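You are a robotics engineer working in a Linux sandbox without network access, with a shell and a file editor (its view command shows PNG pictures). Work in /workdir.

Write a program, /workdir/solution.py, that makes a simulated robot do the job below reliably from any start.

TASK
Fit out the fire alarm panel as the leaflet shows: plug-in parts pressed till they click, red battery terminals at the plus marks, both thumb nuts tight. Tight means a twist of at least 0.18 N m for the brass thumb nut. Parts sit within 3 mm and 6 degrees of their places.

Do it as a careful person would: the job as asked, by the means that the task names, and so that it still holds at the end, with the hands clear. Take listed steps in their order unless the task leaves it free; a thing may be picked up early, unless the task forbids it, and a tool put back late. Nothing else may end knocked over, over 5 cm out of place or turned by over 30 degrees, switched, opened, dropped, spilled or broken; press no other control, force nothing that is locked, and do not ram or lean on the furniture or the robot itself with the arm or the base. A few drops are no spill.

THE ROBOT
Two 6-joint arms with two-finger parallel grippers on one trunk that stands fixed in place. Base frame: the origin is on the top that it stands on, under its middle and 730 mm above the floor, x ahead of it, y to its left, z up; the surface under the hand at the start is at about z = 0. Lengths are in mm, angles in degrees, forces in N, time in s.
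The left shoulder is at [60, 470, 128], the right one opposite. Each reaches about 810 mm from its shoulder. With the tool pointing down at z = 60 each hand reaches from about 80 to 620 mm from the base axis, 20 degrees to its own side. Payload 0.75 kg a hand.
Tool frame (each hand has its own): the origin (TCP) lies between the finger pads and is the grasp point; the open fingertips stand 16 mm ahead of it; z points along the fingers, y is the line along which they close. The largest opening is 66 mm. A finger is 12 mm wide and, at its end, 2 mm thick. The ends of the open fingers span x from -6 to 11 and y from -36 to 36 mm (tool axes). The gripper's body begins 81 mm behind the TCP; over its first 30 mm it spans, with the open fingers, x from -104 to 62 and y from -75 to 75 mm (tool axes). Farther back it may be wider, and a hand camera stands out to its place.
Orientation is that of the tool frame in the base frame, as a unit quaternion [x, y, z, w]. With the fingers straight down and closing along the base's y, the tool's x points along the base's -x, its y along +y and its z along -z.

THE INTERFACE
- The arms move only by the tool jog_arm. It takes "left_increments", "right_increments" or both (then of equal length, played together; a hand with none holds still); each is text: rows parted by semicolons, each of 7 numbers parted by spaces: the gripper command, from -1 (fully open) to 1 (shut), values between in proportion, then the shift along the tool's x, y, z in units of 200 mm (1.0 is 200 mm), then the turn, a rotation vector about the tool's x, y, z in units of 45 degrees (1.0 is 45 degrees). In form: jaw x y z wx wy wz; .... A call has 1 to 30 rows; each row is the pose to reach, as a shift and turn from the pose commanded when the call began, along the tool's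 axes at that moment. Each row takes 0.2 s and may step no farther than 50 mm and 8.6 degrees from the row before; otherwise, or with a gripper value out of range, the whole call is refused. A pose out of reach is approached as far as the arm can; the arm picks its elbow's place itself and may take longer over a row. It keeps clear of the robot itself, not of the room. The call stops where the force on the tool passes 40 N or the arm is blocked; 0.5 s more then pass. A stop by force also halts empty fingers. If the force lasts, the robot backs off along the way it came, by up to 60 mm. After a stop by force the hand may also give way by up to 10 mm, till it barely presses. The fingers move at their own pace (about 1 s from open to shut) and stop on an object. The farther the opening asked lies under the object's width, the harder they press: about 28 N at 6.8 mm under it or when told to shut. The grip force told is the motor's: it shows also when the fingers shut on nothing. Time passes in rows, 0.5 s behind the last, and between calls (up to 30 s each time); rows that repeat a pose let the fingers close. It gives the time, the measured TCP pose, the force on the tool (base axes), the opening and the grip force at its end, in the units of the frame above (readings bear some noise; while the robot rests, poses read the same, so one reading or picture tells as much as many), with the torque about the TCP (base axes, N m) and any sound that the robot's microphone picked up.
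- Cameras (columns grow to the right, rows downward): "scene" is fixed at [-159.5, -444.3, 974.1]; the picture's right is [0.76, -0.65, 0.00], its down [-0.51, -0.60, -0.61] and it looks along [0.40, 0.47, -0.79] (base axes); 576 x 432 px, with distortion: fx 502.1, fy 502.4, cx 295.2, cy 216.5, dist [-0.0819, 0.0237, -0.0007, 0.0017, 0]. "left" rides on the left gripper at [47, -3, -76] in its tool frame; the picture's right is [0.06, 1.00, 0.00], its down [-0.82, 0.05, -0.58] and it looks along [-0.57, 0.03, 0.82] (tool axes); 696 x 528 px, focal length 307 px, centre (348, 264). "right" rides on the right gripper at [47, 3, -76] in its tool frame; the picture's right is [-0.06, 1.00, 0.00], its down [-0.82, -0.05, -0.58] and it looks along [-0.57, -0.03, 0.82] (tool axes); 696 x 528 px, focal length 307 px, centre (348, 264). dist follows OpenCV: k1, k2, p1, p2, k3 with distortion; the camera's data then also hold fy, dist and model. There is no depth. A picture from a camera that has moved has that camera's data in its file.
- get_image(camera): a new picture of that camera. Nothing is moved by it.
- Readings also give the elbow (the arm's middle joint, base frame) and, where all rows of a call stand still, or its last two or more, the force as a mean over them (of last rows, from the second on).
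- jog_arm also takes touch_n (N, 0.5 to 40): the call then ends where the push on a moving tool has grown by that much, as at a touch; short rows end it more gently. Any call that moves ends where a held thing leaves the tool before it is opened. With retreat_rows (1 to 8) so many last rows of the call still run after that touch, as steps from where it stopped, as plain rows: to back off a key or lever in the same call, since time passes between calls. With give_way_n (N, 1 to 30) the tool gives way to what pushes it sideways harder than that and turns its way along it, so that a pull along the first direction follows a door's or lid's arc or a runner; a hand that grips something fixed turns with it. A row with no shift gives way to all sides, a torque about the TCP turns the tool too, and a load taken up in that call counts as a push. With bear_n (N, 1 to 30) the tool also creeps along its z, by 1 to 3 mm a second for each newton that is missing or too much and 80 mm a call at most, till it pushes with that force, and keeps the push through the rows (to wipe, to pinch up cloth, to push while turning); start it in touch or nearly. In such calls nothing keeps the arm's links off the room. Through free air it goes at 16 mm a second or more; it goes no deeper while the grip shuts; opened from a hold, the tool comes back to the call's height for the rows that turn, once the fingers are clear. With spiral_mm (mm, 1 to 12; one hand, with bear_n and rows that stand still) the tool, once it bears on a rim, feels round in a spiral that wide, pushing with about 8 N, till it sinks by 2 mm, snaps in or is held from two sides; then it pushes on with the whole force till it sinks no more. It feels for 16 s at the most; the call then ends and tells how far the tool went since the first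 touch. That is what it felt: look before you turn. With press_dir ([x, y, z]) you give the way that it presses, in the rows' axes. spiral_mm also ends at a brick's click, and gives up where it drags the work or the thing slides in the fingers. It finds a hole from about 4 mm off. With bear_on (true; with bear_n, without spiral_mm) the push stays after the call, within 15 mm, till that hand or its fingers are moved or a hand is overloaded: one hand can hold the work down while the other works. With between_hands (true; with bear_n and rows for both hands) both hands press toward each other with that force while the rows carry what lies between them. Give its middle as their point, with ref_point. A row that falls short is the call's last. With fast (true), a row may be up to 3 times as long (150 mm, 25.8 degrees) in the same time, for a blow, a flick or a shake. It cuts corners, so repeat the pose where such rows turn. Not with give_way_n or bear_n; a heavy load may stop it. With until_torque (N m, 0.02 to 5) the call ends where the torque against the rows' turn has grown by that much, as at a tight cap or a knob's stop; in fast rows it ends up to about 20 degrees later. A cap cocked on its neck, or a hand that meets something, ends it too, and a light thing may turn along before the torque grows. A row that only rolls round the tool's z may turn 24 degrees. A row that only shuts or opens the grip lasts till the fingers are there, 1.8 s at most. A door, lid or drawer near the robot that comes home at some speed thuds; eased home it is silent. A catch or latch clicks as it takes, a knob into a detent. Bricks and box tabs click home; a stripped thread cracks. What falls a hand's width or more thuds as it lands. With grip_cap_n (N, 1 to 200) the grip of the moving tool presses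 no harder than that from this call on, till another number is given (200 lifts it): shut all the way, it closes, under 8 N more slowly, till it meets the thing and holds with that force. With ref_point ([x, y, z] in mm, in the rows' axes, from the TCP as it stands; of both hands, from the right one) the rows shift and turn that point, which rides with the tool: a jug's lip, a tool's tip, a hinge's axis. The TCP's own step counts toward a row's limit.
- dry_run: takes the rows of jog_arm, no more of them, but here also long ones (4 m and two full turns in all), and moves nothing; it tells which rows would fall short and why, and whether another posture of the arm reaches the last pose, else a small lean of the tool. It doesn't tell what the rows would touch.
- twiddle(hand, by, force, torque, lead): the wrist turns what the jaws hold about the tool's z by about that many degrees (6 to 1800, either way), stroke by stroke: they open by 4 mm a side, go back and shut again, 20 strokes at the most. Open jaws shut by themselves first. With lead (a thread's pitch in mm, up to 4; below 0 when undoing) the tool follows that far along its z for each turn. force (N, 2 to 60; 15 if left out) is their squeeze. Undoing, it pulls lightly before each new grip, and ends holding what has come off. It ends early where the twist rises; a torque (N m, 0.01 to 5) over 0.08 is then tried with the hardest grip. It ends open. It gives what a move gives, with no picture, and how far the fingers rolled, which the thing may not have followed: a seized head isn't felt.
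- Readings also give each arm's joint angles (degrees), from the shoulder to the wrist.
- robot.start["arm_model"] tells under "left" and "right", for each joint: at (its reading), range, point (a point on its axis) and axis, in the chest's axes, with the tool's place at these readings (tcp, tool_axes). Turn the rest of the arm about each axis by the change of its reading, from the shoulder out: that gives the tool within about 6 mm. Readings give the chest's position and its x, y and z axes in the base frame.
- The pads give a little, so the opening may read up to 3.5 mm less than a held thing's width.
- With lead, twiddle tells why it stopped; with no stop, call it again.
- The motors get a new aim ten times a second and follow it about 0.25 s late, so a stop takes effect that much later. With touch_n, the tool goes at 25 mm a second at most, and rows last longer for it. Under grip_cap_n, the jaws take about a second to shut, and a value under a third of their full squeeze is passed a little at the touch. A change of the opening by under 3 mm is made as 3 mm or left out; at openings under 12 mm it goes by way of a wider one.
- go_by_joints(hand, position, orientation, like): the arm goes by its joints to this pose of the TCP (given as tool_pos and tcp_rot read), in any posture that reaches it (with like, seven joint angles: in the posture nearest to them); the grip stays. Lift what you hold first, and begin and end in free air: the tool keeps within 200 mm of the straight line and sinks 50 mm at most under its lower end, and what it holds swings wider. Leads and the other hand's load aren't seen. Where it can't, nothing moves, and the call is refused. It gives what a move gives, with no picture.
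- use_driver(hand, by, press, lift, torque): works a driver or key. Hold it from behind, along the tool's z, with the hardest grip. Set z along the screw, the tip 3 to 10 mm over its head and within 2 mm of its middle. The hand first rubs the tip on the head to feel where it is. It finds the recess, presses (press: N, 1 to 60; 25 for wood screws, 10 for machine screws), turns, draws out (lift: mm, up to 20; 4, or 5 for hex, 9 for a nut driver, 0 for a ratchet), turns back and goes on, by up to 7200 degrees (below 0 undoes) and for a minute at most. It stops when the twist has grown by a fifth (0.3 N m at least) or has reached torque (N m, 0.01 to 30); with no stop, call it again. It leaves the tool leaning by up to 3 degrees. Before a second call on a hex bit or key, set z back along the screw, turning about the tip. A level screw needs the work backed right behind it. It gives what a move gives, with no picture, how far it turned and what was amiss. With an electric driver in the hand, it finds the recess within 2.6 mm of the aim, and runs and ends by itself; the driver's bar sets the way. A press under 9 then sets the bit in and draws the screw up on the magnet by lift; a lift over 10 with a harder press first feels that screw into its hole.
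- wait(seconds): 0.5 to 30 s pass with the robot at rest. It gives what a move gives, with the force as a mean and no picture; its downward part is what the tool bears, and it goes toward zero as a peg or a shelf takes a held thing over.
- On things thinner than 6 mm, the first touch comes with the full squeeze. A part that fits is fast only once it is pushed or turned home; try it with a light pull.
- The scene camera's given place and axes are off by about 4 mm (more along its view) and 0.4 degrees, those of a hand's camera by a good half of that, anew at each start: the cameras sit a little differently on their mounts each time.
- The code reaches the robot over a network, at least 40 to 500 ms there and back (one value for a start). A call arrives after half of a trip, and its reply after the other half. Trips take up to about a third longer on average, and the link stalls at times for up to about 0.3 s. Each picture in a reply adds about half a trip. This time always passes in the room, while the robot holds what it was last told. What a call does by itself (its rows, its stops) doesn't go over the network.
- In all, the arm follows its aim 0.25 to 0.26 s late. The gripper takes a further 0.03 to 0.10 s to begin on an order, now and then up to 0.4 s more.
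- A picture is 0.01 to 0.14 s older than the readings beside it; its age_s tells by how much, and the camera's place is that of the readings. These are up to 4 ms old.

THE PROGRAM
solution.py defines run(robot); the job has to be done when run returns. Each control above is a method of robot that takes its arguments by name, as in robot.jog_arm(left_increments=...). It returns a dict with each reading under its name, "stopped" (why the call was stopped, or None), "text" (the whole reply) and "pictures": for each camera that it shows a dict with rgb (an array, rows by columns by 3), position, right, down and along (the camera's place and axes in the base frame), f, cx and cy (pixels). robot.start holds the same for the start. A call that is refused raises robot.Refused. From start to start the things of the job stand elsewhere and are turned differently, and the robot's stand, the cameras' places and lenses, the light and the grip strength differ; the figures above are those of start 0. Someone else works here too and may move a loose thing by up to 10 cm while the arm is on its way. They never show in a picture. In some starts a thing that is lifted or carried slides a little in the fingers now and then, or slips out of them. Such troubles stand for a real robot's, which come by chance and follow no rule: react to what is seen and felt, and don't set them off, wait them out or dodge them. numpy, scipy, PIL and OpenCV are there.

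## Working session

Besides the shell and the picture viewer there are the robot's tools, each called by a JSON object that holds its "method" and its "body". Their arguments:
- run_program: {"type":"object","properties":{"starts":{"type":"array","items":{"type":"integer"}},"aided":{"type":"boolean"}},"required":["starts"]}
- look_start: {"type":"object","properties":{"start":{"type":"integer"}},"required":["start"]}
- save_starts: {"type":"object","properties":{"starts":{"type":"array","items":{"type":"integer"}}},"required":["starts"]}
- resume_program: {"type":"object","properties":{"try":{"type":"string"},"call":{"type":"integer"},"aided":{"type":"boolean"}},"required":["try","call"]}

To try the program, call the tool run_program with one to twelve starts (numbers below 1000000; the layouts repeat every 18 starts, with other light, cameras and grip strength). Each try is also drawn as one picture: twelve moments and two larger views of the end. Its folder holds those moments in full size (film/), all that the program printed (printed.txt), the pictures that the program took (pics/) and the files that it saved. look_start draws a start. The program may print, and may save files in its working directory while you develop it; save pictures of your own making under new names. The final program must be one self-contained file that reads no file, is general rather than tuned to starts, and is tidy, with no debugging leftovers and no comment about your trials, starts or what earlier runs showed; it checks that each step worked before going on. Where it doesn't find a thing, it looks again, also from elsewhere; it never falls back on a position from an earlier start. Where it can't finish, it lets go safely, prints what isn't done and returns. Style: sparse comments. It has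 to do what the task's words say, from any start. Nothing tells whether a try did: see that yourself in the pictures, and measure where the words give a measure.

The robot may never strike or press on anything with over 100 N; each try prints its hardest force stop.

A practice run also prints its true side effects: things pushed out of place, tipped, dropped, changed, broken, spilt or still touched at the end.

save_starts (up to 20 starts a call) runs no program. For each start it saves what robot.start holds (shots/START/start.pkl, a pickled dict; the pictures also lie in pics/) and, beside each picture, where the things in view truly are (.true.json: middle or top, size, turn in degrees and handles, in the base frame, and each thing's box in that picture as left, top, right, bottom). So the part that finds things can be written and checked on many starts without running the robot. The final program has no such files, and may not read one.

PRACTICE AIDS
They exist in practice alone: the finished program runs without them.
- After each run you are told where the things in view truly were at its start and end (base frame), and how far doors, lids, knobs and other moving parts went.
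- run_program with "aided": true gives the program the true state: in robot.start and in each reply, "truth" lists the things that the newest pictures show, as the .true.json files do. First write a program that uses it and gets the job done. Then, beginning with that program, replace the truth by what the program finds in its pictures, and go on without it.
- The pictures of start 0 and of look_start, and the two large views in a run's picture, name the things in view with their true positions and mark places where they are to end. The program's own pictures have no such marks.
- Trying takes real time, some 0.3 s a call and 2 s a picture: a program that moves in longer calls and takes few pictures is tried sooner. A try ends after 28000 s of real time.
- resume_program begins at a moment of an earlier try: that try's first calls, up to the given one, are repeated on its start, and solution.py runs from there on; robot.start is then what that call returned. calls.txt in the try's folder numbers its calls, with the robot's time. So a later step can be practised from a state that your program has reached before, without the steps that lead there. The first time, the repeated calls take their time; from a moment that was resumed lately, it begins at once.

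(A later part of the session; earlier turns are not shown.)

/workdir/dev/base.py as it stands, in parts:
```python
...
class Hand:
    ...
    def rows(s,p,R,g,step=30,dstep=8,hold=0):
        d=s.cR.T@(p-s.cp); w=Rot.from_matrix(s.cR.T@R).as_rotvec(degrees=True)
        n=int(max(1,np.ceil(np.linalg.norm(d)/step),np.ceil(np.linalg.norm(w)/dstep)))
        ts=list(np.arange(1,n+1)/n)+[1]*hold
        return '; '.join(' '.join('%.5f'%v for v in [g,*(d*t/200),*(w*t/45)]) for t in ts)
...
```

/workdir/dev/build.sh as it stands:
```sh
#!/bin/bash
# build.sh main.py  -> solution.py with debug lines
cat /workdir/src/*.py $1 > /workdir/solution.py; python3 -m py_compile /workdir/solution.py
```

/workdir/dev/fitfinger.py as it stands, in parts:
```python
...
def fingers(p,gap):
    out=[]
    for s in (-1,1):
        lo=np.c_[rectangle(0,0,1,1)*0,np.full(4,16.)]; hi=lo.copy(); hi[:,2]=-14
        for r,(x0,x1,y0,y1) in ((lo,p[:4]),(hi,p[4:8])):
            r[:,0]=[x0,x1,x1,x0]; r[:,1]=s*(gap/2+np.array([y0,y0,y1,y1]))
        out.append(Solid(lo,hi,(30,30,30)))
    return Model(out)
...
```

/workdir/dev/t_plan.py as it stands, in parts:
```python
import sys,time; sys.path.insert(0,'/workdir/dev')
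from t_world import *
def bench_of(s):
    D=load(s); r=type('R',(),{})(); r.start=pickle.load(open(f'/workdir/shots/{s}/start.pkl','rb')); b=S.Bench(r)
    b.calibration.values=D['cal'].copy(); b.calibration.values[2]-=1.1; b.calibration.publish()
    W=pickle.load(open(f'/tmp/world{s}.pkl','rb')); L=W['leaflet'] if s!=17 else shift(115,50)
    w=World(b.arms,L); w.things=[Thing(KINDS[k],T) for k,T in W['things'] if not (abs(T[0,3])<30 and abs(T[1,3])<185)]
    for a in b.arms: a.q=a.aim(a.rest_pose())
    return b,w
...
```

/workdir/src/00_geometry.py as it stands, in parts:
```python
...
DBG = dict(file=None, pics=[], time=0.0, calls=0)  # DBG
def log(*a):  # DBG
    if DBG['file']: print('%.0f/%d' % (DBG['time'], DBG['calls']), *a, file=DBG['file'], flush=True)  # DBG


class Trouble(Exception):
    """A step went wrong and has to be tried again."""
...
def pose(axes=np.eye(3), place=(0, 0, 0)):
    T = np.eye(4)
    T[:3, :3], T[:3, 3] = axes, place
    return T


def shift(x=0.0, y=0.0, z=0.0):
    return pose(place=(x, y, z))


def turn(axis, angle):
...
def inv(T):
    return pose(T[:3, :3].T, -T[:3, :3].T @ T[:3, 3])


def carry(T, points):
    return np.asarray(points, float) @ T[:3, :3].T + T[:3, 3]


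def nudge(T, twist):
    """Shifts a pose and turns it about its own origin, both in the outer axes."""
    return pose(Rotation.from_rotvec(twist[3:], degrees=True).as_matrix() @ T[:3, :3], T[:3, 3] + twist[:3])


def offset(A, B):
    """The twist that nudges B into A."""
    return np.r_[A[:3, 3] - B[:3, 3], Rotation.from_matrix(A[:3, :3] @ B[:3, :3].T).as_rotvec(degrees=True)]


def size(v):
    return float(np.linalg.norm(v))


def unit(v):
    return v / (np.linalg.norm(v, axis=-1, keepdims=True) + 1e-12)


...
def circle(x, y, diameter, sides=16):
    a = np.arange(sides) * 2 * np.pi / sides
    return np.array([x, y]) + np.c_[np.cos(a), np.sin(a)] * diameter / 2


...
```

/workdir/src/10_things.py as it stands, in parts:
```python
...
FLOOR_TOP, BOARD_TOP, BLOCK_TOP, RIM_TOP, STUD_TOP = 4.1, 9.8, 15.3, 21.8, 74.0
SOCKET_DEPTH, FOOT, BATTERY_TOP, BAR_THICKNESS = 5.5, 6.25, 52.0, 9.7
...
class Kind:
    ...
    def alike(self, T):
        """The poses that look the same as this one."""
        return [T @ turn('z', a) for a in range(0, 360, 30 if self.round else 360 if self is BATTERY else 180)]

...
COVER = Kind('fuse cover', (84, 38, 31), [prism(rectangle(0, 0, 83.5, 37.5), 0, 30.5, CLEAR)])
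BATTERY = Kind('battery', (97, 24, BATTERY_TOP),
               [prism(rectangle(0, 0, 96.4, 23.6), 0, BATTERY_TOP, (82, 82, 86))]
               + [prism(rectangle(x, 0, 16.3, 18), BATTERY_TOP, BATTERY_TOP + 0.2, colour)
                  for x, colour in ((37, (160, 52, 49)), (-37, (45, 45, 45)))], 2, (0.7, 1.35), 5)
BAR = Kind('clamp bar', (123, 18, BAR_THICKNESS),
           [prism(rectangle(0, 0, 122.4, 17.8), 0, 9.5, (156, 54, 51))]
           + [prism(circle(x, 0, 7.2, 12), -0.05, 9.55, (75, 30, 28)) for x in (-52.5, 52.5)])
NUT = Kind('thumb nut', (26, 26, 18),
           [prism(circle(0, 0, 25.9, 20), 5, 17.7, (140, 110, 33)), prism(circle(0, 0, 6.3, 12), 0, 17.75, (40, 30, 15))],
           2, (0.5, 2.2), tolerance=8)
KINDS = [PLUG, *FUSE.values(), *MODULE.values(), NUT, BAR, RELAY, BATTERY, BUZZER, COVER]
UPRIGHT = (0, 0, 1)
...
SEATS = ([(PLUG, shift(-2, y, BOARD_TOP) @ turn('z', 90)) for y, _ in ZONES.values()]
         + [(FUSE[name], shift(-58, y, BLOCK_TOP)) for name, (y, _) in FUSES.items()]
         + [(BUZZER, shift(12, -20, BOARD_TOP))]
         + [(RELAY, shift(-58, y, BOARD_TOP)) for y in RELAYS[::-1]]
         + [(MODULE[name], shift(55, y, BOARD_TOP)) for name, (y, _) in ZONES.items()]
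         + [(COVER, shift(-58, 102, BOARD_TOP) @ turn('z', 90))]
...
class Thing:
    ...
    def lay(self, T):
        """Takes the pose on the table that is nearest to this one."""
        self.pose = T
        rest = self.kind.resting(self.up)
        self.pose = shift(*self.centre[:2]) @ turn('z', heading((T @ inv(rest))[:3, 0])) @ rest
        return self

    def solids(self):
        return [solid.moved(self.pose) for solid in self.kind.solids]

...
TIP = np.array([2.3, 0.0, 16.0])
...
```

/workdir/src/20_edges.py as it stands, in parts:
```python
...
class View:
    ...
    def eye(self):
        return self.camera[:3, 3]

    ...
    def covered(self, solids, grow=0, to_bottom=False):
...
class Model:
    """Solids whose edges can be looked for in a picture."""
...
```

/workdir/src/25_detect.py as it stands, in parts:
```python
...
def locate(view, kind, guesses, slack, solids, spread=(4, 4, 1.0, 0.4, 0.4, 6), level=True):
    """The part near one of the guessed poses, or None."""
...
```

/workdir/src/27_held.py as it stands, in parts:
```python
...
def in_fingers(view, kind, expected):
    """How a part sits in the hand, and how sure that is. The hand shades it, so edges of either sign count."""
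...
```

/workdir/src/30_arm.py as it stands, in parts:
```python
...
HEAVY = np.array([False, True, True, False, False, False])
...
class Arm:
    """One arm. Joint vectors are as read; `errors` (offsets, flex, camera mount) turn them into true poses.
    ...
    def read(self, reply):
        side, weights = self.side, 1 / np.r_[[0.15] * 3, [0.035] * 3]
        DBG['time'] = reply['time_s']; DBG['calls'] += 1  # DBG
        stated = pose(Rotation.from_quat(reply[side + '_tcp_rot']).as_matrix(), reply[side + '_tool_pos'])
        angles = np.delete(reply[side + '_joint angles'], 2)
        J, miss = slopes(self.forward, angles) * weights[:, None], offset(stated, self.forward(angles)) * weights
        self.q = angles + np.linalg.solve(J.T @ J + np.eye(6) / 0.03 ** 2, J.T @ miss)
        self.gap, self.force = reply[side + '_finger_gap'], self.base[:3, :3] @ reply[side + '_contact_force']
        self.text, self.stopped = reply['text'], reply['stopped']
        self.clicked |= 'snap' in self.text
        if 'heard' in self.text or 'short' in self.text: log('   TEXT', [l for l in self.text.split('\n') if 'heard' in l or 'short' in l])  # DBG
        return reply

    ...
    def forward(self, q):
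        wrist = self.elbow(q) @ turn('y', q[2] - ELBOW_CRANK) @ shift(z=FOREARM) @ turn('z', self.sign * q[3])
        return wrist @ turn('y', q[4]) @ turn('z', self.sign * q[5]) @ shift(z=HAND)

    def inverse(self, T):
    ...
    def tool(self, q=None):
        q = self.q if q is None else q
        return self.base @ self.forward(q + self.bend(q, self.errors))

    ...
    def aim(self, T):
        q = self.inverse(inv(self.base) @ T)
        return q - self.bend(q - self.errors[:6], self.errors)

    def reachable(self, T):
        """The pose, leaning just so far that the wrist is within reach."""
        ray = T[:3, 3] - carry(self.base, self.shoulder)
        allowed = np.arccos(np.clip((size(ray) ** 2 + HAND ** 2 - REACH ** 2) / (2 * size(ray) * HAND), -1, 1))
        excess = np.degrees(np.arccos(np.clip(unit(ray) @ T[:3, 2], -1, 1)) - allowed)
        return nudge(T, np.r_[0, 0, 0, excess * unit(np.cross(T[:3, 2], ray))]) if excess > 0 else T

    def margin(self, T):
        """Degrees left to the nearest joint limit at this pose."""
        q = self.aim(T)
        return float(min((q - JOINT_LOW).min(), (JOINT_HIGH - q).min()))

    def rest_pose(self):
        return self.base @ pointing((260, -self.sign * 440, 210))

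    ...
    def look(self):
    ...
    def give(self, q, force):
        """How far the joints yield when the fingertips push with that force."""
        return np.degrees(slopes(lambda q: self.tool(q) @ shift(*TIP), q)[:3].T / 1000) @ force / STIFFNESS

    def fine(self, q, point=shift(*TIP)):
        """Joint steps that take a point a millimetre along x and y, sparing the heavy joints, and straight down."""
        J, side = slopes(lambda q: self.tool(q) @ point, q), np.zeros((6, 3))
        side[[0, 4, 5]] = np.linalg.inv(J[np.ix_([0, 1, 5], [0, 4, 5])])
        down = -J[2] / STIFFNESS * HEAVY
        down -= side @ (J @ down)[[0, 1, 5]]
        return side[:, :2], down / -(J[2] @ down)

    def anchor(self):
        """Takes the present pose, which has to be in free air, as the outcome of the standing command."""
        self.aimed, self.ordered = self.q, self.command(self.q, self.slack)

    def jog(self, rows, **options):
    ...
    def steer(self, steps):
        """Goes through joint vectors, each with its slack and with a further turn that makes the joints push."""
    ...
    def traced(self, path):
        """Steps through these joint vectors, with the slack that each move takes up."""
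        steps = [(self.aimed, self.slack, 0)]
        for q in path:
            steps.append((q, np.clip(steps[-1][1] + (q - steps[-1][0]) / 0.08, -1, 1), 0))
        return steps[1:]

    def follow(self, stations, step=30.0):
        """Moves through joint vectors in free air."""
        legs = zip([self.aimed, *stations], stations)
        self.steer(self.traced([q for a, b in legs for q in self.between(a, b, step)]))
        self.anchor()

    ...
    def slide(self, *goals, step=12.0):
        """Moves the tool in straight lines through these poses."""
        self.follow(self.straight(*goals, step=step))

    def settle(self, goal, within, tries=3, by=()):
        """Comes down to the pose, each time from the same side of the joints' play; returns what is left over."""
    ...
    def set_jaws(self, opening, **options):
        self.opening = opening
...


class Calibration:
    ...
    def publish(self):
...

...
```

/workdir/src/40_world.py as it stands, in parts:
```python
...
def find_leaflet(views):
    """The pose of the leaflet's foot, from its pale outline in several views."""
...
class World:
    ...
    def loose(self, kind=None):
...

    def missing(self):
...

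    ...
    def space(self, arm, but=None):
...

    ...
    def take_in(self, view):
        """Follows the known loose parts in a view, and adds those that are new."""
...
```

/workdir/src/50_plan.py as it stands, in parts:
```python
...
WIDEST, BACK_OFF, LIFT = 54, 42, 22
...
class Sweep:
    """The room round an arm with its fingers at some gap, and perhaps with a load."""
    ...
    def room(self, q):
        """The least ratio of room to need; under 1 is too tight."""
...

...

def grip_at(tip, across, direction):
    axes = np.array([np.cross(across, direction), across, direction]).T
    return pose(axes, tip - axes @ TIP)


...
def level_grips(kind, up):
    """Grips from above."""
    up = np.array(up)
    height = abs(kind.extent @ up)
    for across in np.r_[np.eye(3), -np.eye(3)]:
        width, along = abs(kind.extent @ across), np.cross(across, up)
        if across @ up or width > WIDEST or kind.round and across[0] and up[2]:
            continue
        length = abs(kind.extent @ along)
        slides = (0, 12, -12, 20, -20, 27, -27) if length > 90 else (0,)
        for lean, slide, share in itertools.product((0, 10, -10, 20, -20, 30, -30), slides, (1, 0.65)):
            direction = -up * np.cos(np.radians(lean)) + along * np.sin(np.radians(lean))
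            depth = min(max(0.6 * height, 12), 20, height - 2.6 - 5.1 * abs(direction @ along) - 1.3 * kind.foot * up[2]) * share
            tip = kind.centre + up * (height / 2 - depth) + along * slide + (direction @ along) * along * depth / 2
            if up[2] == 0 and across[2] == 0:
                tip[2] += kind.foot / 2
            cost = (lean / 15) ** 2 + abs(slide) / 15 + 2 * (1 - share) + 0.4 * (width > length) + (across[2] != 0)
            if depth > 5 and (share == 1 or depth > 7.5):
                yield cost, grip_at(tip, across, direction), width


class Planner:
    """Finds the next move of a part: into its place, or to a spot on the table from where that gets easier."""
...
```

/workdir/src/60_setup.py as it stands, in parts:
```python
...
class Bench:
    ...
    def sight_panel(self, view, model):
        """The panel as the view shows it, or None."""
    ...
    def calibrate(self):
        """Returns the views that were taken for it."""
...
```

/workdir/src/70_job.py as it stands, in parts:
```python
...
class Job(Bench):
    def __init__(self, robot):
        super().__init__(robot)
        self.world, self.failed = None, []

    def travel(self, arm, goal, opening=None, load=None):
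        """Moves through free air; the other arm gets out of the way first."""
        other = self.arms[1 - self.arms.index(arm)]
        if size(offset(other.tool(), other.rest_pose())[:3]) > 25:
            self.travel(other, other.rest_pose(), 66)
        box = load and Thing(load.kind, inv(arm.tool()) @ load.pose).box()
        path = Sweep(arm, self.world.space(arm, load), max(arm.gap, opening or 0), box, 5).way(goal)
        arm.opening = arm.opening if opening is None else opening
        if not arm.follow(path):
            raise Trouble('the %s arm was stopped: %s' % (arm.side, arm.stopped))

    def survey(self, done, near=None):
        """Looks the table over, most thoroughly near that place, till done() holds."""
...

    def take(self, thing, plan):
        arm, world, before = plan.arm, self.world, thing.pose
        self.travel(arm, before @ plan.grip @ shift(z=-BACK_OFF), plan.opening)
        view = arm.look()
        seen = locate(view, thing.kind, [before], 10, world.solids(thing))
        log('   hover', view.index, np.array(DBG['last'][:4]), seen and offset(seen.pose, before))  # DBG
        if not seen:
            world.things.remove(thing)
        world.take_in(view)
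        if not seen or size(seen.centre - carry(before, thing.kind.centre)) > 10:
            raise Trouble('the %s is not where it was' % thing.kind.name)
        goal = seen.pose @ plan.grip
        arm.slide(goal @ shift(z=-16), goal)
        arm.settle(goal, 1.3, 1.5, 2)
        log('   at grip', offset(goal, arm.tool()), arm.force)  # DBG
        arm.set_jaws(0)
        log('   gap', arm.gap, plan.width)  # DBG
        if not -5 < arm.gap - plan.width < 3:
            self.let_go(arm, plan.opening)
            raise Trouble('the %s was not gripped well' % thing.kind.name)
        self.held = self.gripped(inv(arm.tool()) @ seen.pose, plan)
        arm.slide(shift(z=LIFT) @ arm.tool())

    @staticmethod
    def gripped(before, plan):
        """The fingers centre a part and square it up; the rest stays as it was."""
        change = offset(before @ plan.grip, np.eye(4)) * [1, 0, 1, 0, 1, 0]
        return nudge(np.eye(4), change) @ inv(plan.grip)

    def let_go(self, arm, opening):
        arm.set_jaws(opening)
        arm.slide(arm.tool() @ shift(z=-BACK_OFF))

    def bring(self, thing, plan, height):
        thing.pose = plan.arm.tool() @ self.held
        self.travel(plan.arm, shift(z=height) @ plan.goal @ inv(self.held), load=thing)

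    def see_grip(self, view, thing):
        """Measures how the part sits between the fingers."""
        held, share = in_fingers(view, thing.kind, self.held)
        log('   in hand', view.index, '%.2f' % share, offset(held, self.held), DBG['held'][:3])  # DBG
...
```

View /tmp/m.png

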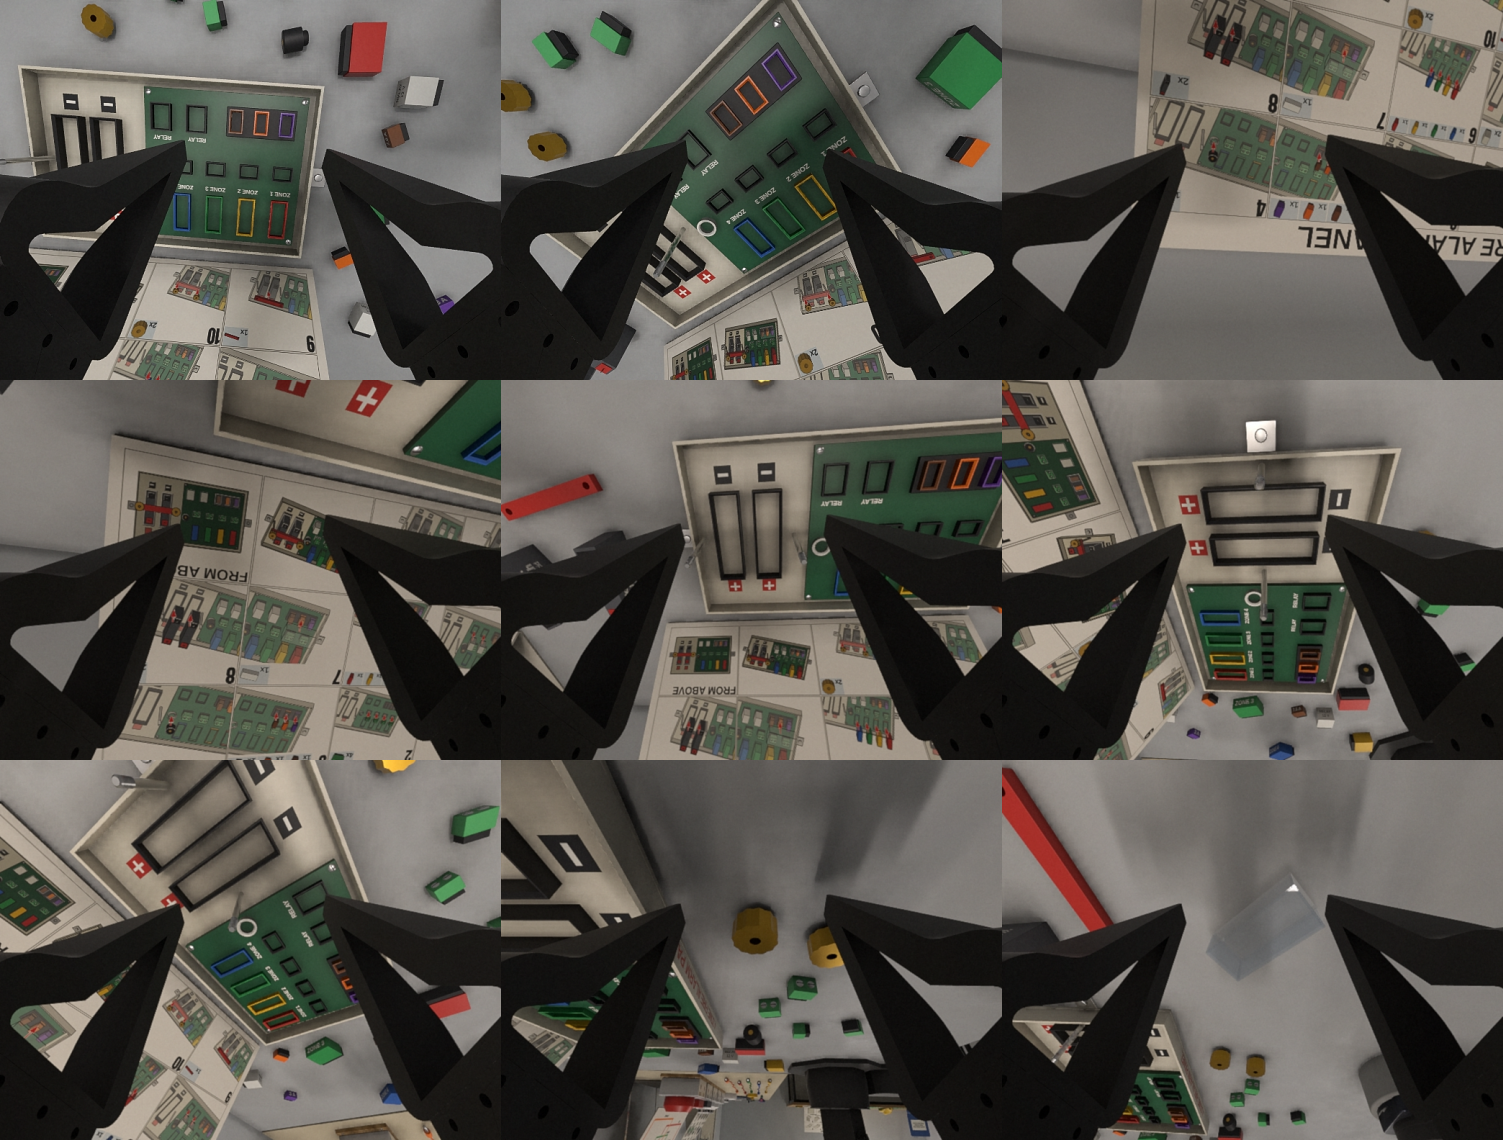

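```bash
cd /workdir && python3 - <<'E'
s=open('src/70_job.py').read()
head=s[:s.index("    def take(self, thing, plan):")]
head=head.replace("""        if not arm.follow(path):
            raise Trouble('the %s arm was stopped: %s' % (arm.side, arm.stopped))
""","""        arm.follow(path)
""").replace("self.world, self.failed = None, []","self.world, self.failed, self.lost = None, [], None")
new='''    def take(self, thing, plan):
        arm, world, before = plan.arm, self.world, thing.pose
        self.travel(arm, before @ plan.grip @ shift(z=-BACK_OFF), plan.opening)
        view = arm.look()
        seen = locate(view, thing.kind, [before], 10, world.solids(thing))
        log('   hover', view.index, np.array(DBG['last'][:4]), seen and offset(seen.pose, before))  # DBG
        if not seen:
            world.things.remove(thing)
            self.lost = thing.centre
        world.take_in(view)
        if not seen or size(seen.centre - carry(before, thing.kind.centre)) > 10:
            raise Trouble('the %s is not where it was' % thing.kind.name)
        self.failed.append((arm, before @ plan.grip))
        goal = seen.pose @ plan.grip
        miss = arm.settle(goal, 1.3, 2, by=[goal @ shift(z=-16)])
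        log('   at grip', miss, arm.force)  # DBG
        if size(miss[:3]) > 4:
            raise Trouble('the hand does not get to the %s' % thing.kind.name)
        arm.set_jaws(0)
        log('   gap', arm.gap, plan.width)  # DBG
        if not -5 < arm.gap - plan.width < 3:
            self.let_go(arm, plan.opening)
            raise Trouble('the %s was not gripped well' % thing.kind.name)
        self.failed.pop()
        self.held = self.gripped(inv(arm.tool()) @ seen.pose, plan)
        arm.slide(shift(z=LIFT) @ arm.tool())

    @staticmethod
    def gripped(before, plan):
        """The fingers centre a part and square it up; the rest stays as it was."""
        change = offset(before @ plan.grip, np.eye(4)) * [1, 0, 1, 0, 1, 0]
        return nudge(np.eye(4), change) @ inv(plan.grip)

    def let_go(self, arm, opening):
        arm.set_jaws(opening)
        arm.slide(arm.tool(arm.aimed) @ shift(z=-BACK_OFF))

    def bring(self, thing, plan, height):
        thing.pose = plan.arm.tool() @ self.held
        self.travel(plan.arm, shift(z=height) @ plan.goal @ inv(self.held), load=thing)

    def see_grip(self, view, thing, plan):
        """Measures how the part sits between the fingers."""
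        if view.gap < plan.width - 5:
            raise Trouble('the %s has left the fingers' % thing.kind.name)
        held, share = in_fingers(view, thing.kind, self.held)
        log('   in hand', view.index, '%.2f' % share, offset(held, self.held), '%.2f' % DBG['held'][0])  # DBG
        DBG['pics'][view.index].update(held=(KINDS.index(thing.kind), held), guess=self.held)  # DBG
        if share > 0.6:
            self.held = held

    def put_down(self, thing, plan):
        arm = plan.arm
        self.bring(thing, plan, LIFT)
        self.see_grip(arm.look(), thing, plan)
        above = shift(z=4) @ plan.goal @ inv(self.held)
        arm.settle(above, 2, 2)
        self.sink(arm, 4.6)
        log('   put', offset(arm.tool() @ self.held, plan.goal), arm.force)  # DBG
        self.ease(arm)
        self.let_go(arm, plan.opening)
        thing.lay(plan.goal)

    @staticmethod
    def sink(arm, depth):
        down = arm.fine(arm.aimed)[1]
        arm.steer([(arm.aimed + z * down, arm.slack, 0) for z in np.linspace(0, depth, int(depth / 1.6) + 2)[1:]])

    @staticmethod
    def ease(arm):
        """Stops pushing."""
        arm.steer([(arm.q, np.zeros(6), 0)])

    def line_up(self, thing, plan):
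        """Where the place is for this arm, by a picture that shows the held part over it."""
        view = plan.arm.look()
        self.see_grip(view, thing, plan)
        view.free &= ~view.covered(Thing(thing.kind, view.tool @ self.held).solids(), 4)
        model = Model(self.world.panel + [s for other in self.world.things if other.fitted for s in other.solids()])
        fit = self.sight_panel(view, model)
        return fit.pose @ plan.goal if fit else plan.goal

    def recover(self, thing, plan, before):
        """Frees the hand after a mishap; a part that it still holds goes back to where it was."""
        arm = plan.arm
        if arm.opening == 0 and arm.gap > plan.width - 5:
            self.ease(arm)
            arm.slide(shift(z=LIFT) @ arm.tool())
            return self.put_down(thing, plan._replace(goal=before))
        if arm.opening == 0:
            self.world.things.remove(thing)
            self.lost = arm.tool()[:3, 3] * [1, 1, 0]
            log('LOST', thing.kind.name, arm.tool()[:3, 3], arm.force)  # DBG
        arm.slide(arm.tool() @ shift(z=-BACK_OFF))
        arm.opening = plan.opening

    def fit(self, kind, seat):
        for _ in range(10):
            if not self.world.loose(kind) or self.lost is not None:
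                self.survey(lambda: kind not in self.world.missing(), self.lost)
                self.lost = None
            if not self.world.loose(kind):
                raise Trouble('the %s was not found' % kind.name)
            thing = min(self.world.loose(kind), key=lambda thing: size(thing.centre - seat[:3, 3]) - 500 * (thing.up == UPRIGHT))
            plan, before = Planner(self.world, thing, kind.alike(seat), self.failed).plan(), thing.pose
            log('PLAN', kind.name, plan.arm.side, 'cost %.1f' % plan.cost, plan.width, plan.opening, thing.centre, thing.up, '->', plan.goal[:3, 3], plan.final, plan.arm.aim(thing.pose @ plan.grip).round(), plan.arm.aim(plan.goal @ plan.grip).round())  # DBG
            try:
                self.take(thing, plan)
                if plan.final:
                    self.install(thing, plan)
                    thing.pose, thing.fitted = plan.goal, True
                    return
                self.put_down(thing, plan)
            except Trouble as trouble:
                log('TROUBLE', trouble)  # DBG
                self.recover(thing, plan, before)
        raise Trouble('the %s could not be fitted' % kind.name)

    def begin(self):
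        views = self.calibrate()
        self.unread, self.blanks = views, {view.arm: copy.copy(view) for view in views}
        self.world = World(self.arms, find_leaflet(views))
        self.survey(lambda: not self.world.missing())
        self.unread = []


'''
open('src/70_job.py','w').write(head+new)
s=open('src/50_plan.py').read()
s=s.replace("""def grip_at(tip, across, direction):
    axes = np.array([np.cross(across, direction), across, direction]).T
    return pose(axes, tip - axes @ TIP)""","""def grip_at(tip, across, direction, on_axis=False):
    axes = np.array([np.cross(across, direction), across, direction]).T
    return pose(axes, tip - axes @ (TIP * [not on_axis, 1, 1]))""")
s=s.replace("yield cost, grip_at(tip, across, direction), width","yield cost, grip_at(tip, across, direction, kind is NUT), width")
open('src/50_plan.py','w').write(s)
E
cat > dev/main_lab.py <<'E'
class Lab(Job):
    def shape(self,kind):
        if kind is COVER: return np.array([40,17.]),5.5,-1
        if kind is BATTERY: return np.array([48.5,12.]),11.2,1
        if kind is BAR: return np.array([1.,1]),STUD_TOP-FLOOR_TOP-BATTERY_TOP,1
        if kind is NUT: return np.array([1.,1]),STUD_TOP-FLOOR_TOP-BATTERY_TOP-BAR_THICKNESS,1
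        return (np.array([4.9,4.9]) if kind.round else (kind.extent[:2]-3)/2),5.5,1
    def tilted(self,kind,seat,u,dip,inset,err=np.zeros(2)):
        half,guide,sg=self.shape(kind); c=np.r_[u*half,0]; a=np.degrees(dip/(2*half-inset))*u
        return seat@shift(*(err-sg*inset*u),guide+2.5)@shift(*c)@turn('y',a[0])@turn('x',-a[1])@shift(*-c)@inv(self.held)
    def where(self,arm,kind,seat,u=np.zeros(2)):
        half,guide,sg=self.shape(kind); c=shift(*np.r_[u*half,0])
        return offset(inv(seat@shift(z=guide)@c)@arm.tool()@self.held@c,np.eye(4))
    def corners(self,thing,plan,seat,dip):
        sw=Sweep(plan.arm,self.world.space(plan.arm,thing),plan.width); out=[]
        for u in np.array([[1.,1],[1,-1],[-1,1],[-1,-1]]):
            T=self.tilted(thing.kind,seat,u,dip,1.2)
            if plan.arm.margin(T)>0 and sw.room(plan.arm.aim(T))>1: out.append(u)
        return out
    def trial(self,thing,plan,seat,mode,u=np.zeros(2),dip=1.0,inset=1.2,force=2,err=np.zeros(2)):
        arm,kind=plan.arm,thing.kind; half,guide,sg=self.shape(kind); R=seat[:3,:3].T; t0=DBG['time']; W=[]; F=[]
        def note(): W.append(self.where(arm,kind,seat,u)); F.append(R@arm.force)
        start=self.tilted(kind,seat,u,dip,inset,err)
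        miss=arm.settle(start,0.45,3); note()
        q=arm.aim(arm.reachable(start)); side,down=arm.fine(q,self.held@shift(*(u*half))); s0=arm.slack
        if mode=='straight':
            arm.steer([(q+z*down,s0,0) for z in (1.2,2.4,3.4,4.4,5.4,6.2)]); note()
        elif mode=='spiral':
            arm.steer([(q+z*down,s0,0) for z in (1.,2)]); note()
            arm.jog([np.zeros(6)]*3,bear_n=5,spiral_mm=2,press_dir=[float(v) for v in -arm.tool()[2,:3]]); note()
            log('SPIRAL',arm.text.split('chest axes')[0].split('\n')[:3],[l for l in arm.text.split('\n') if ':' not in l[:22]])
            arm.slack=np.zeros(6); arm.anchor()
        else:
            way=seat[:2,:2]@u*sg; slide=side@way*(inset+0.35+0.6); push=arm.give(q,np.r_[force*way,0])*~HEAVY
            if mode=='touch':
                arm.steer([(q+z*down,s0,0) for z in (1.2,2.4,2.5+dip,3.2+dip)]); note(); z=2.5-W[-1][2]; sh=0
            else:
                z=2.5+0.7*dip; arm.steer([(q+k*z*down,s0,0) for k in (0.4,0.75,1)]); note(); sh=s0*0.5
            s1=np.where(HEAVY,sh,np.sign(slide))
            arm.steer([(q+z*down,np.where(HEAVY,sh,s0),0)]+[(q+z*down+t*slide,s1,t*t*push) for t in (0.33,0.67,1)]); note()
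            arm.steer([(q+d*down+slide,np.where(HEAVY,s0,s1),push) for d in (z+1,5.4,6.2)]); note()
        ok=W[-1][2]<-2.3; inward=unit((R@(carry(arm.base,arm.shoulder)-seat[:3,3]))[:2])
        log('TRIAL',kind.name,mode,'OK' if ok else 'FAIL','u',u,'in %.1f'%(u@inward),'dip',dip,'inset',inset,'f',force,'err',err,'|',*[x for w,f in zip(W,F) for x in (w[:3],f.round(),'|')],W[-1][3:],'%.0fs'%(DBG['time']-t0),'SNAP'*arm.clicked)
        DBG.setdefault('L',[]).append(dict(kind=kind.name,mode=mode,u=u,inward=inward,dip=dip,inset=inset,force=force,err=err,W=W,F=F,ok=ok,miss=miss,q=q,t=DBG['time']-t0))
        return ok
    def pull(self,arm,mm=7):
        q=arm.q; down=arm.fine(q)[1]
        arm.steer([(q,np.zeros(6),0)]+[(q-z*down,-np.sign(down),0) for z in (mm/3,2*mm/3,mm)]); arm.anchor()
    def level(self,arm,seat,force,height):
        part=arm.tool()@self.held
        goal=pose(seat[:3,:3],[*part[:2,3],seat[2,3]+height])@inv(self.held)
        arm.aimed=arm.q; path=[arm.aim(arm.reachable(nudge(arm.tool(),offset(goal,arm.tool())*k))) for k in (0.25,0.5,0.75,1)]
        arm.steer([(q,s,arm.give(q,np.array([0,0,-force]))) for q,s,_ in arm.traced(path)])
        return path[-1]
    def press(self,arm,kind,seat,stages):
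        q=self.level(arm,seat,4,1.0); log('LEVEL',self.where(arm,kind,seat),arm.force,'SNAP'*arm.clicked); f0=4
        for f in stages:
            if arm.clicked: break
            arm.steer([(q,np.zeros(6),arm.give(q,np.array([0,0,-g]))) for g in np.linspace(f0,f,3)[1:]]); f0=f
            log('PRESS',kind.name,f,self.where(arm,kind,seat),arm.force,'SNAP'*arm.clicked)
        arm.steer([(q,np.zeros(6),arm.give(q,np.array([0,0,-g]))) for g in (f0/2,0)]); log('RELAX',self.where(arm,kind,seat),arm.force)
    def install(self,thing,plan):
        arm,kind,rng=plan.arm,thing.kind,self.rng; arm.clicked=False; guide=self.shape(kind)[1]
        high=(SOCKET_DEPTH+28 if kind is COVER else guide)+13
        self.bring(thing,plan,high); seat=self.line_up(thing,plan)
        def again():
            arm.slide(shift(z=high)@seat@inv(self.held)); return self.line_up(thing,plan)
        if kind is COVER: arm.settle(shift(z=33)@seat@inv(self.held),1,2); self.line_up(thing,plan)
        if kind in (BAR,NUT):
            for e in [np.zeros(2),*circle(0,0,2.0,6)]:
                ok=self.trial(thing,plan,seat,'straight',err=e)
                if ok or kind is NUT: break
                self.pull(arm)
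            if kind is BAR:
                if not ok: ok=self.trial(thing,plan,seat,'spiral')
                if not ok: raise Trouble('bar not on')
                self.sink(arm,15); log('BAR',self.where(arm,kind,seat),arm.force); self.ease(arm)
            else:
                arm.look(); self.ease(arm)
                for k in range(6):
                    t0=DBG['time']; r=self.robot.twiddle(hand=arm.side,by=(360,1800)[k>0],force=15,torque=0.25,lead=1.0); arm.read(r)
                    log('TWIDDLE',k,'%.0fs'%(DBG['time']-t0),self.where(arm,kind,seat),arm.force,arm.gap,arm.q[5],r['stopped'],[l for l in r['text'].split('\n') if not l.startswith(('left_','right_','chest','time'))],[x for x in r if not x.startswith(('left_','right_','chest','time'))])
                    arm.look()
                    if r['stopped'] or 'tight' in r['text'] or 'rose' in r['text']: break
                arm.slack=np.zeros(6); arm.anchor()
        else:
            modes=['straight','touch','free','touch','straight','touch','free'] if kind.foot else ['straight','touch','straight']
            for k,mode in enumerate(modes+[('spiral' if rng.random()<0.6 and kind.foot else 'touch')]+['touch']*4):
                dip=rng.choice([0.9,1.3])*(1 if kind.foot else 1.3); us=self.corners(thing,plan,seat,dip) if mode in('touch','free') else []
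                if not us and mode!='spiral': mode='straight'
                u=us[rng.integers(len(us))] if us else np.zeros(2)
                ok=self.trial(thing,plan,seat,mode,u,dip,rng.choice([1.0,1.5]),rng.choice([1,2.5]),rng.uniform(-.6,.6,2)*(k in(3,4,6,7)))
                if arm.clicked or ok and k>=len(modes): break
                if ok and k<2:
                    v=arm.look(); h=self.held; s2=self.line_up(thing,plan); log('INSIDE',self.where(arm,kind,s2,u),self.where(arm,kind,s2)); self.held=h
                self.pull(arm)
                if not ok and k%2 or k==len(modes)-1: seat=again()
            if not ok: raise Trouble('did not go in')
            if kind is BATTERY:
                self.level(arm,seat,2,5); self.level(arm,seat,3,0); log('BATT',self.where(arm,kind,seat),arm.force); self.ease(arm)
            else: self.press(arm,kind,seat,(8,12,16,20,24,28,32,36) if kind.foot else (8,14,20))
        self.let_go(arm,plan.width+(6 if kind.foot else 10))
        view=arm.look(); fit=self.sight_panel(view,self.panel); s=(fit.pose if fit else np.eye(4))@plan.goal
        seen=locate(view,kind,[s],4,self.world.solids(thing),(1,1,3,3,3,3),False)
        log('SEATED',kind.name,view.index,np.array(DBG['last'][:4]),offset(DBG['last'][5],s),'SNAP'*arm.clicked)

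def run(robot):
    DBG['file']=open('log.txt','w')
    try:
        import traceback
        job=Lab(robot); tag=int(abs(robot.start['left_tool_pos'][0])*10); job.rng=np.random.default_rng(tag)
        which=LABS[min(LABS,key=lambda k:abs(k-tag))]
        job.begin(); log('keys',DBG['keys'])
        for kind,seat in [SEATS[i] for i in which]:
            if DBG['time']>(1100 if which[0]==14 else 850): break
            try: job.fit(kind,seat)
            except Trouble as t:
                log('GAVE UP',t)
                if any(a.opening==0 and a.gap>5 for a in job.arms): break
    except Exception: log(traceback.format_exc())
    finally:
        DBG.pop('file').close(); DBG['file']=None; DBG.pop('last',None); pickle.dump(DBG,open('dbg.pkl','wb'))
TAGS=[3749,2760,3038,3472,3435,3328,3633,2925,2712,3515,3139,3478,3762,4054,3594,3135,3302,3114]
TAIL=list(range(14,20))
LABS={TAGS[k]:v for k,v in {0:[4,5,0,8,10,11],1:[0,1,4,5,10],2:[4,5,6,7,8,9],3:[7,8,10,11,12],4:[8,9,10,11,0],5:[10,11,12,13,4],7:[12,13,3,6,7],8:[5,2,7,9,13],9:TAIL,10:TAIL,11:TAIL,12:TAIL}.items()}
E
dev/build.sh dev/main_lab.py && echo ok
```

```text
ok
```

```bash
cd /workdir && cat > dev/fake.py <<'E'
# ideal kinematic stand-in for code-path smoke tests (no pictures)
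import sys; sys.path.insert(0,'/workdir/dev')
from t_plan import *
class Fake:
    class Refused(Exception): pass
    def __init__(s,start): s.start=start; s.r=dict(start); s.t=0; s.width=0; s.n=0; s.T={}
    def bind(s,arms):
        s.arms={a.side:a for a in arms}
        for a in arms: a.q=a.aim(a.rest_pose()); a.anchor(); s.T[a.side]=a.forward(a.q); a.robot=s
    def reply(s,side,jaw,text=''):
        a=s.arms[side]; T=s.T[side]; s.n+=1
        s.r.update({side+'_tool_pos':list(T[:3,3]),side+'_tcp_rot':list(Rotation.from_matrix(T[:3,:3]).as_quat()),side+'_joint angles':list(np.insert(a.inverse(T),2,0)),side+'_finger_gap':max(33*(1-jaw),s.width-1),'time_s':s.t,'text':text})
        return dict(s.r)
    def jog_arm(s,left_increments=None,right_increments=None,**k):
        side='left' if left_increments else 'right'; rows=np.array([r.split() for r in (left_increments or right_increments).split(';')],float)
        assert len(rows)<=30; P=[np.eye(4)]+[nudge(np.eye(4),np.r_[r[1:4]*200,r[4:]*45]) for r in rows]
        for a,b in zip(P,P[1:]): d=offset(b,a); assert size(d[:3])<50 and size(d[3:])<8.6,d
        s.T[side]=s.T[side]@P[-1]; s.t+=0.2*len(rows)+0.8
        return s.reply(side,rows[-1,0])
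    def twiddle(s,hand,**k): return s.reply(hand,0,'tight')
def fake_job(cls,s):
    b,w=bench_of(s); r=Fake(b.robot.start); j=cls(r); j.calibration.values=b.calibration.values; j.calibration.publish(); r.bind(j.arms)
    w.arms=j.arms; j.world=w; S.Arm.command=lambda self,q,slack: self.forward(q)
    return j,r
E
cat > /tmp/c1.py <<'E'
import sys; sys.path.insert(0,'/workdir/dev')
from fake import *
j,r=fake_job(Lab,9); j.rng=np.random.default_rng(0); DBG['file']=sys.stdout
class V: index=0; gap=66
S.Arm.look=lambda s: V()
Lab.line_up=lambda s,t,p: p.goal
Lab.see_grip=lambda *a: None
Lab.sight_panel=lambda *a: None
S.World.take_in=lambda *a: None
def loc(view,kind,g,*a): DBG['last']=(0,0,0,0,0,g[0]); return Thing(kind,g[0])
S.locate=loc
take=Lab.take
def t2(s,t,p): r.width=p.width; take(s,t,p)
Lab.take=t2
for i in (7,14,15,16,17,18): j.fit(*SEATS[i])
E
python3 /tmp/c1.py | grep -v settle | cut -c1-230 | head -120
```

```text
Traceback (most recent call last):
  File "/tmp/c1.py", line 15, in <module>
    for i in (7,14,15,16,17,18): j.fit(*SEATS[i])
                                 ~~~~~^^^^^^^^^^^
  File "/workdir/solution.py", line 1616, in fit
    plan, before = Planner(self.world, thing, kind.alike(seat), self.failed).plan(), thing.pose
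                   ~~~~~~~~~~~~~~~~~~~~~~~~~~~~~~~~~~~~~~~~~~~~~~~~~~~~~~~~~~~~~~^^
  File "/workdir/solution.py", line 1349, in plan
    raise Trouble('no hand can take the %s where it lies' % kind.name)
solution.Trouble: no hand can take the buzzer where it lies
```

```bash
cd /workdir && sed -i 's/fake_job(Lab,9)/fake_job(Lab,11)/' /tmp/c1.py && python3 /tmp/c1.py | grep -v settle | cut -c1-260 | awk '!/TRIAL/ || ++n<5' | head -90
```

```text
0/4 PLAN buzzer left cost 2.4 22.0 36.0 [-125.46  318.66   11.  ] (0, 1, 0) -> [-111.64  348.96   11.  ] False [ 37.  -3. 137.  -2.  47.  16.] [ 32.  -4. 138.  -2.  47.  80.]
0/4    way 0 0
3/5    hover 0 [0 0 0 0] [0. 0. 0. 0. 0. 0.]
5/6    at grip [-0.  0.  0.  0. -0.  0.] [ 1.59  1.21 -0.4 ]
6/7    gap 21.0 22.0
7/8    way 0 0
14/11    put [-0.05  0.03 -0.55 -0.15 -0.25  0.  ] [ 1.59  1.21 -0.4 ]
17/14 PLAN buzzer left cost 3.0 22.0 36.0 [-120.  339.   11.] (0, 1, 0) -> [-270.   14.    0.] False [ 62.   7. 138. -44.  60. -40.] [  66.   49.   67.   38.   98. -133.]
17/14    way 0 0
27/16    hover 0 [0 0 0 0] [0. 0. 0. 0. 0. 0.]
30/17    at grip [-0.  0.  0. -0. -0.  0.] [ 1.59  1.21 -0.4 ]
31/18    gap 21.0 22.0
32/19    way 90 0
43/23    put [-0.01 -0.01 -0.6  -0.14  0.03 -0.  ] [ 1.59  1.21 -0.4 ]
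47/26 PLAN buzzer right cost 0.1 22.0 36.0 [-270.   14.   13.] (0, 0, 1) -> [ 12.  -20.    9.8] True [85. 34. 79. -5. 66. 31.] [55. 51. 45. -5. 83. -9.]
47/26    way 0 0
60/28    way 0 0
68/30    hover 0 [0 0 0 0] [0. 0. 0. 0. 0. 0.]
70/31    at grip [ 0. -0.  0.  0. -0. -0.] [ 0.1  0.  -0.2]
71/32    gap 21.0 22.0
72/33    way 70 0
79/36 TRIAL buzzer straight OK u [0. 0.] in 0.0 dip 1.3 inset 1.0 f 1.0 err [-0.  0.] | [-0.01  0.01  2.5 ] [-0.  0. -0.] | [ 0.02 -0.01 -3.7 ] [-0.  0. -0.] | [-0.12 -0.16 -0.  ] 3s 
79/36 INSIDE [ 0.02 -0.01 -3.7  -0.12 -0.16 -0.  ] [ 0.02 -0.01 -3.7  -0.12 -0.16 -0.  ]
88/41 TRIAL buzzer touch OK u [ 1. -1.] in 1.4 dip 0.9 inset 1.5 f 2.5 err [0. 0.] | [-1.51  1.51  2.5 ] [-0.  0. -0.] | [-1.49  1.5  -1.59] [-0.  0. -0.] | [ 1.   -3.17 -2.06] [-0.  0. -0.] | [ 1.02 -3.18 -4.16] [-0.  0. -0.] | [ 5.31  5.19 -0.23] 7s 
88/41 INSIDE [ 1.02 -3.18 -4.16  5.31  5.19 -0.23] [ 1.08 -3.2  -3.27  5.31  5.19 -0.23]
95/46 TRIAL buzzer free OK u [ 1. -1.] in 1.4 dip 1.3 inset 1.5 f 1.0 err [-0.  0.] | [-1.51  1.51  2.5 ] [-0.  0. -0.] | [-1.5  1.5 -0.9] [-0.  0. -0.] | [ 0.97 -1.82 -1.57] [-0.  0. -0.] | [ 0.99 -1.83 -4.36] [-0.  0. -0.] | [ 8.26  8.08 -0.65] 6s 
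103/51 TRIAL buzzer touch OK u [ 1. -1.] in 1.4 dip 1.3 inset 1.0 f 2.5 err [-0.39  0.44] | [-1.4   1.44  2.51] [-0.  0. -0.] | [-1.38  1.43 -1.99] [-0.  0. -0.] | [ 0.61 -2.7  -2.62] [-0.  0. -0.] | [ 0.62 -2.71 -4.33] [-0.  0. -0.] | [ 7.68  7.59 -0.53] 6s 
135/71 LEVEL [ -6.54 -12.57 -10.22  -0.41  -0.58  -0.  ] [ 0.1  0.  -0.2] 
136/72 PRESS buzzer 8 [ -4.7  -13.88 -15.91  -0.83  -1.16  -0.  ] [ 0.1  0.  -0.2] 
137/73 PRESS buzzer 12 [ -2.82 -15.23 -21.57  -1.25  -1.74  -0.  ] [ 0.1  0.  -0.2] 
139/74 PRESS buzzer 16 [ -0.89 -16.61 -27.19  -1.66  -2.33  -0.  ] [ 0.1  0.  -0.2] 
140/75 PRESS buzzer 20 [  1.09 -18.02 -32.77  -2.08  -2.91  -0.  ] [ 0.1  0.  -0.2] 
141/76 PRESS buzzer 24 [  3.12 -19.47 -38.32  -2.49  -3.49  -0.  ] [ 0.1  0.  -0.2] 
142/77 PRESS buzzer 28 [  5.2  -20.96 -43.83  -2.91  -4.07  -0.  ] [ 0.1  0.  -0.2] 
143/78 PRESS buzzer 32 [  7.32 -22.47 -49.31  -3.33  -4.65  -0.  ] [ 0.1  0.  -0.2] 
145/79 PRESS buzzer 36 [  9.49 -24.02 -54.74  -3.74  -5.24  -0.  ] [ 0.1  0.  -0.2] 
146/80 RELAX [ -8.32 -11.29  -4.5    0.     0.     0.  ] [ 0.1  0.  -0.2]
148/82 SEATED buzzer 0 [0 0 0 0] [0. 0. 0. 0. 0. 0.] 
148/82 PLAN fuse cover right cost 4.2 38.0 52.0 [ -33.51 -330.45   15.5 ] (0, 0, 1) -> [-245. -136.    0.] False [ 28.   8. 121.  -5.  50. -50.] [ 78.  11. 117.  -5.  52.  -6.]
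148/82    way 0 -70
153/83    hover 0 [0 0 0 0] [0. 0. 0. 0. 0. 0.]
155/84    at grip [-0.  0.  0. -0.  0. -0.] [ 0.1  0.  -0.2]
156/85    gap 37.0 38.0
157/86    way 90 0
165/89    put [-0.   -0.   -0.59  0.1  -0.03  0.  ] [ 0.1  0.  -0.2]
168/92 PLAN fuse cover left cost 0.7 38.0 52.0 [-245.  -136.    15.5] (0, 0, 1) -> [-58.  102.    9.8] True [ 82.  55.  39.   1.  77. -21.] [ 51.  23.  96.   5.  54. -45.]
168/92    way 0 0
174/93    way 0 0
184/95    hover 0 [0 0 0 0] [0. 0. 0. 0. 0. 0.]
186/96    at grip [ 0.  0.  0. -0.  0.  0.] [ 1.59  1.21 -0.4 ]
187/97    gap 37.0 38.0
188/98    way 0 0
196/102 INSIDE [ 0.04  0.03 -3.68 -0.05 -0.06 -0.  ] [ 0.04  0.03 -3.68 -0.05 -0.06 -0.  ]
204/107 INSIDE [ 3.04 -3.68 -4.   -3.14 -1.53  0.16] [ 3.06 -3.51 -2.01 -3.14 -1.53  0.16]
220/117 LEVEL [-4.19  9.3  -8.74  0.37 -0.57 -0.04] [ 1.59  1.21 -0.4 ] 
221/118 PRESS fuse cover 8 [ -1.89  10.83 -12.95   0.74  -1.14  -0.09] [ 1.59  1.21 -0.4 ] 
223/119 PRESS fuse cover 14 [  1.62  13.17 -19.19   1.29  -1.99  -0.15] [ 1.59  1.21 -0.4 ] 
224/120 PRESS fuse cover 20 [  5.21  15.56 -25.34   1.85  -2.84  -0.22] [ 1.59  1.21 -0.4 ] 
225/121 RELAX [-6.46  7.8  -4.49 -0.    0.   -0.  ] [ 1.59  1.21 -0.4 ]
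228/123 SEATED fuse cover 0 [0 0 0 0] [0. 0. 0. 0. 0. 0.] 
228/123 PLAN battery right cost 1.9 24.0 38.0 [ -26.2  -212.53   26.  ] (0, 0, 1) -> [  0.  -80.    4.1] True [38. 25. 91.  1. 72. 28.] [47. 46. 54.  2. 87. 43.]
228/123    way 0 0
232/124    way 0 0
237/125    hover 0 [0 0 0 0] [0. 0. 0. 0. 0. 0.]
239/126    at grip [ 0.  0. -0. -0.  0.  0.] [ 0.1  0.  -0.2]
240/127    gap 23.0 24.0
241/128    way 135 0
249/131 INSIDE [-0.02 -0.02 -3.7  -0.16  0.15 -0.  ] [-0.02 -0.02 -3.7  -0.16  0.15 -0.  ]
256/136 INSIDE [ 2.42  1.54 -3.92 -3.67  0.49 -0.08] [ 2.41  1.65 -2.74 -3.67  0.49 -0.08]
273/147 BATT [  2.52  -6.11 -14.78  -0.38   0.26   0.01] [ 0.1  0.  -0.2]
277/150 SEATED battery 0 [0 0 0 0] [0. 0. 0. 0. 0. 0.] 
277/150 PLAN battery right cost 1.9 24.0 38.0 [  94.26 -274.5    26.  ] (0, 0, 1) -> [   0.  -125.     4.1] True [21. 35. 75.  3. 76. 48.] [44. 38. 67.  2. 81. 39.]
277/150    way 0 70
281/151    hover 0 [0 0 0 0] [0. 0. 0. 0. 0. 0.]
283/152    at grip [-0.  0. -0.  0. -0.  0.] [ 0.1  0.  -0.2]
284/153    gap 23.0 24.0
285/154    way 135 0
293/157 INSIDE [-0.02 -0.02 -3.7  -0.13  0.13 -0.  ] [-0.02 -0.02 -3.7  -0.13  0.13 -0.  ]
300/162 INSIDE [-8.7   7.65 -2.78 -2.58 -0.06  0.68] [-8.56  8.24 -2.2  -2.58 -0.06  0.68]
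317/173 BATT [ -9.49   6.1  -14.4   -0.35   0.26   0.02] [ 0.1  0.  -0.2]
321/176 SEATED battery 0 [0 0 0 0] [0. 0. 0. 0. 0. 0.] 
321/176 PLAN clamp bar right cost 0.2 18.0 32.0 [-172.58 -251.51    4.85] (0, 0, 1) -> [   0.  -102.5   56.1] True [ 56.   0. 134.  -5.  45.  55.] [ 50.  32.  73.  -5.  74. -43.]
321/176    way 0 0
324/177    hover 0 [0 0 0 0] [0. 0. 0. 0. 0. 0.]
326/178    at grip [-0. -0. -0. -0.  0.  0.] [ 0.1  0.  -0.2]
327/179    gap 17.0 18.0
329/180    way 0 70
339/184 BAR [ -0.22   0.2  -18.68   0.61   0.69   0.  ] [ 0.1  0.  -0.2]
343/187 SEATED clamp bar 0 [0 0 0 0] [0. 0. 0. 0. 0. 0.] 
343/187 PLAN thumb nut right cost 0.0 26.0 40.0 [-167.14 -124.16    9.  ] (0, 0, 1) -> [  0.  -50.   65.8] True [ 67.  17. 109.  -5.  53.  -6.] [ 54.  40.  57.  -5.  83. -10.]
```

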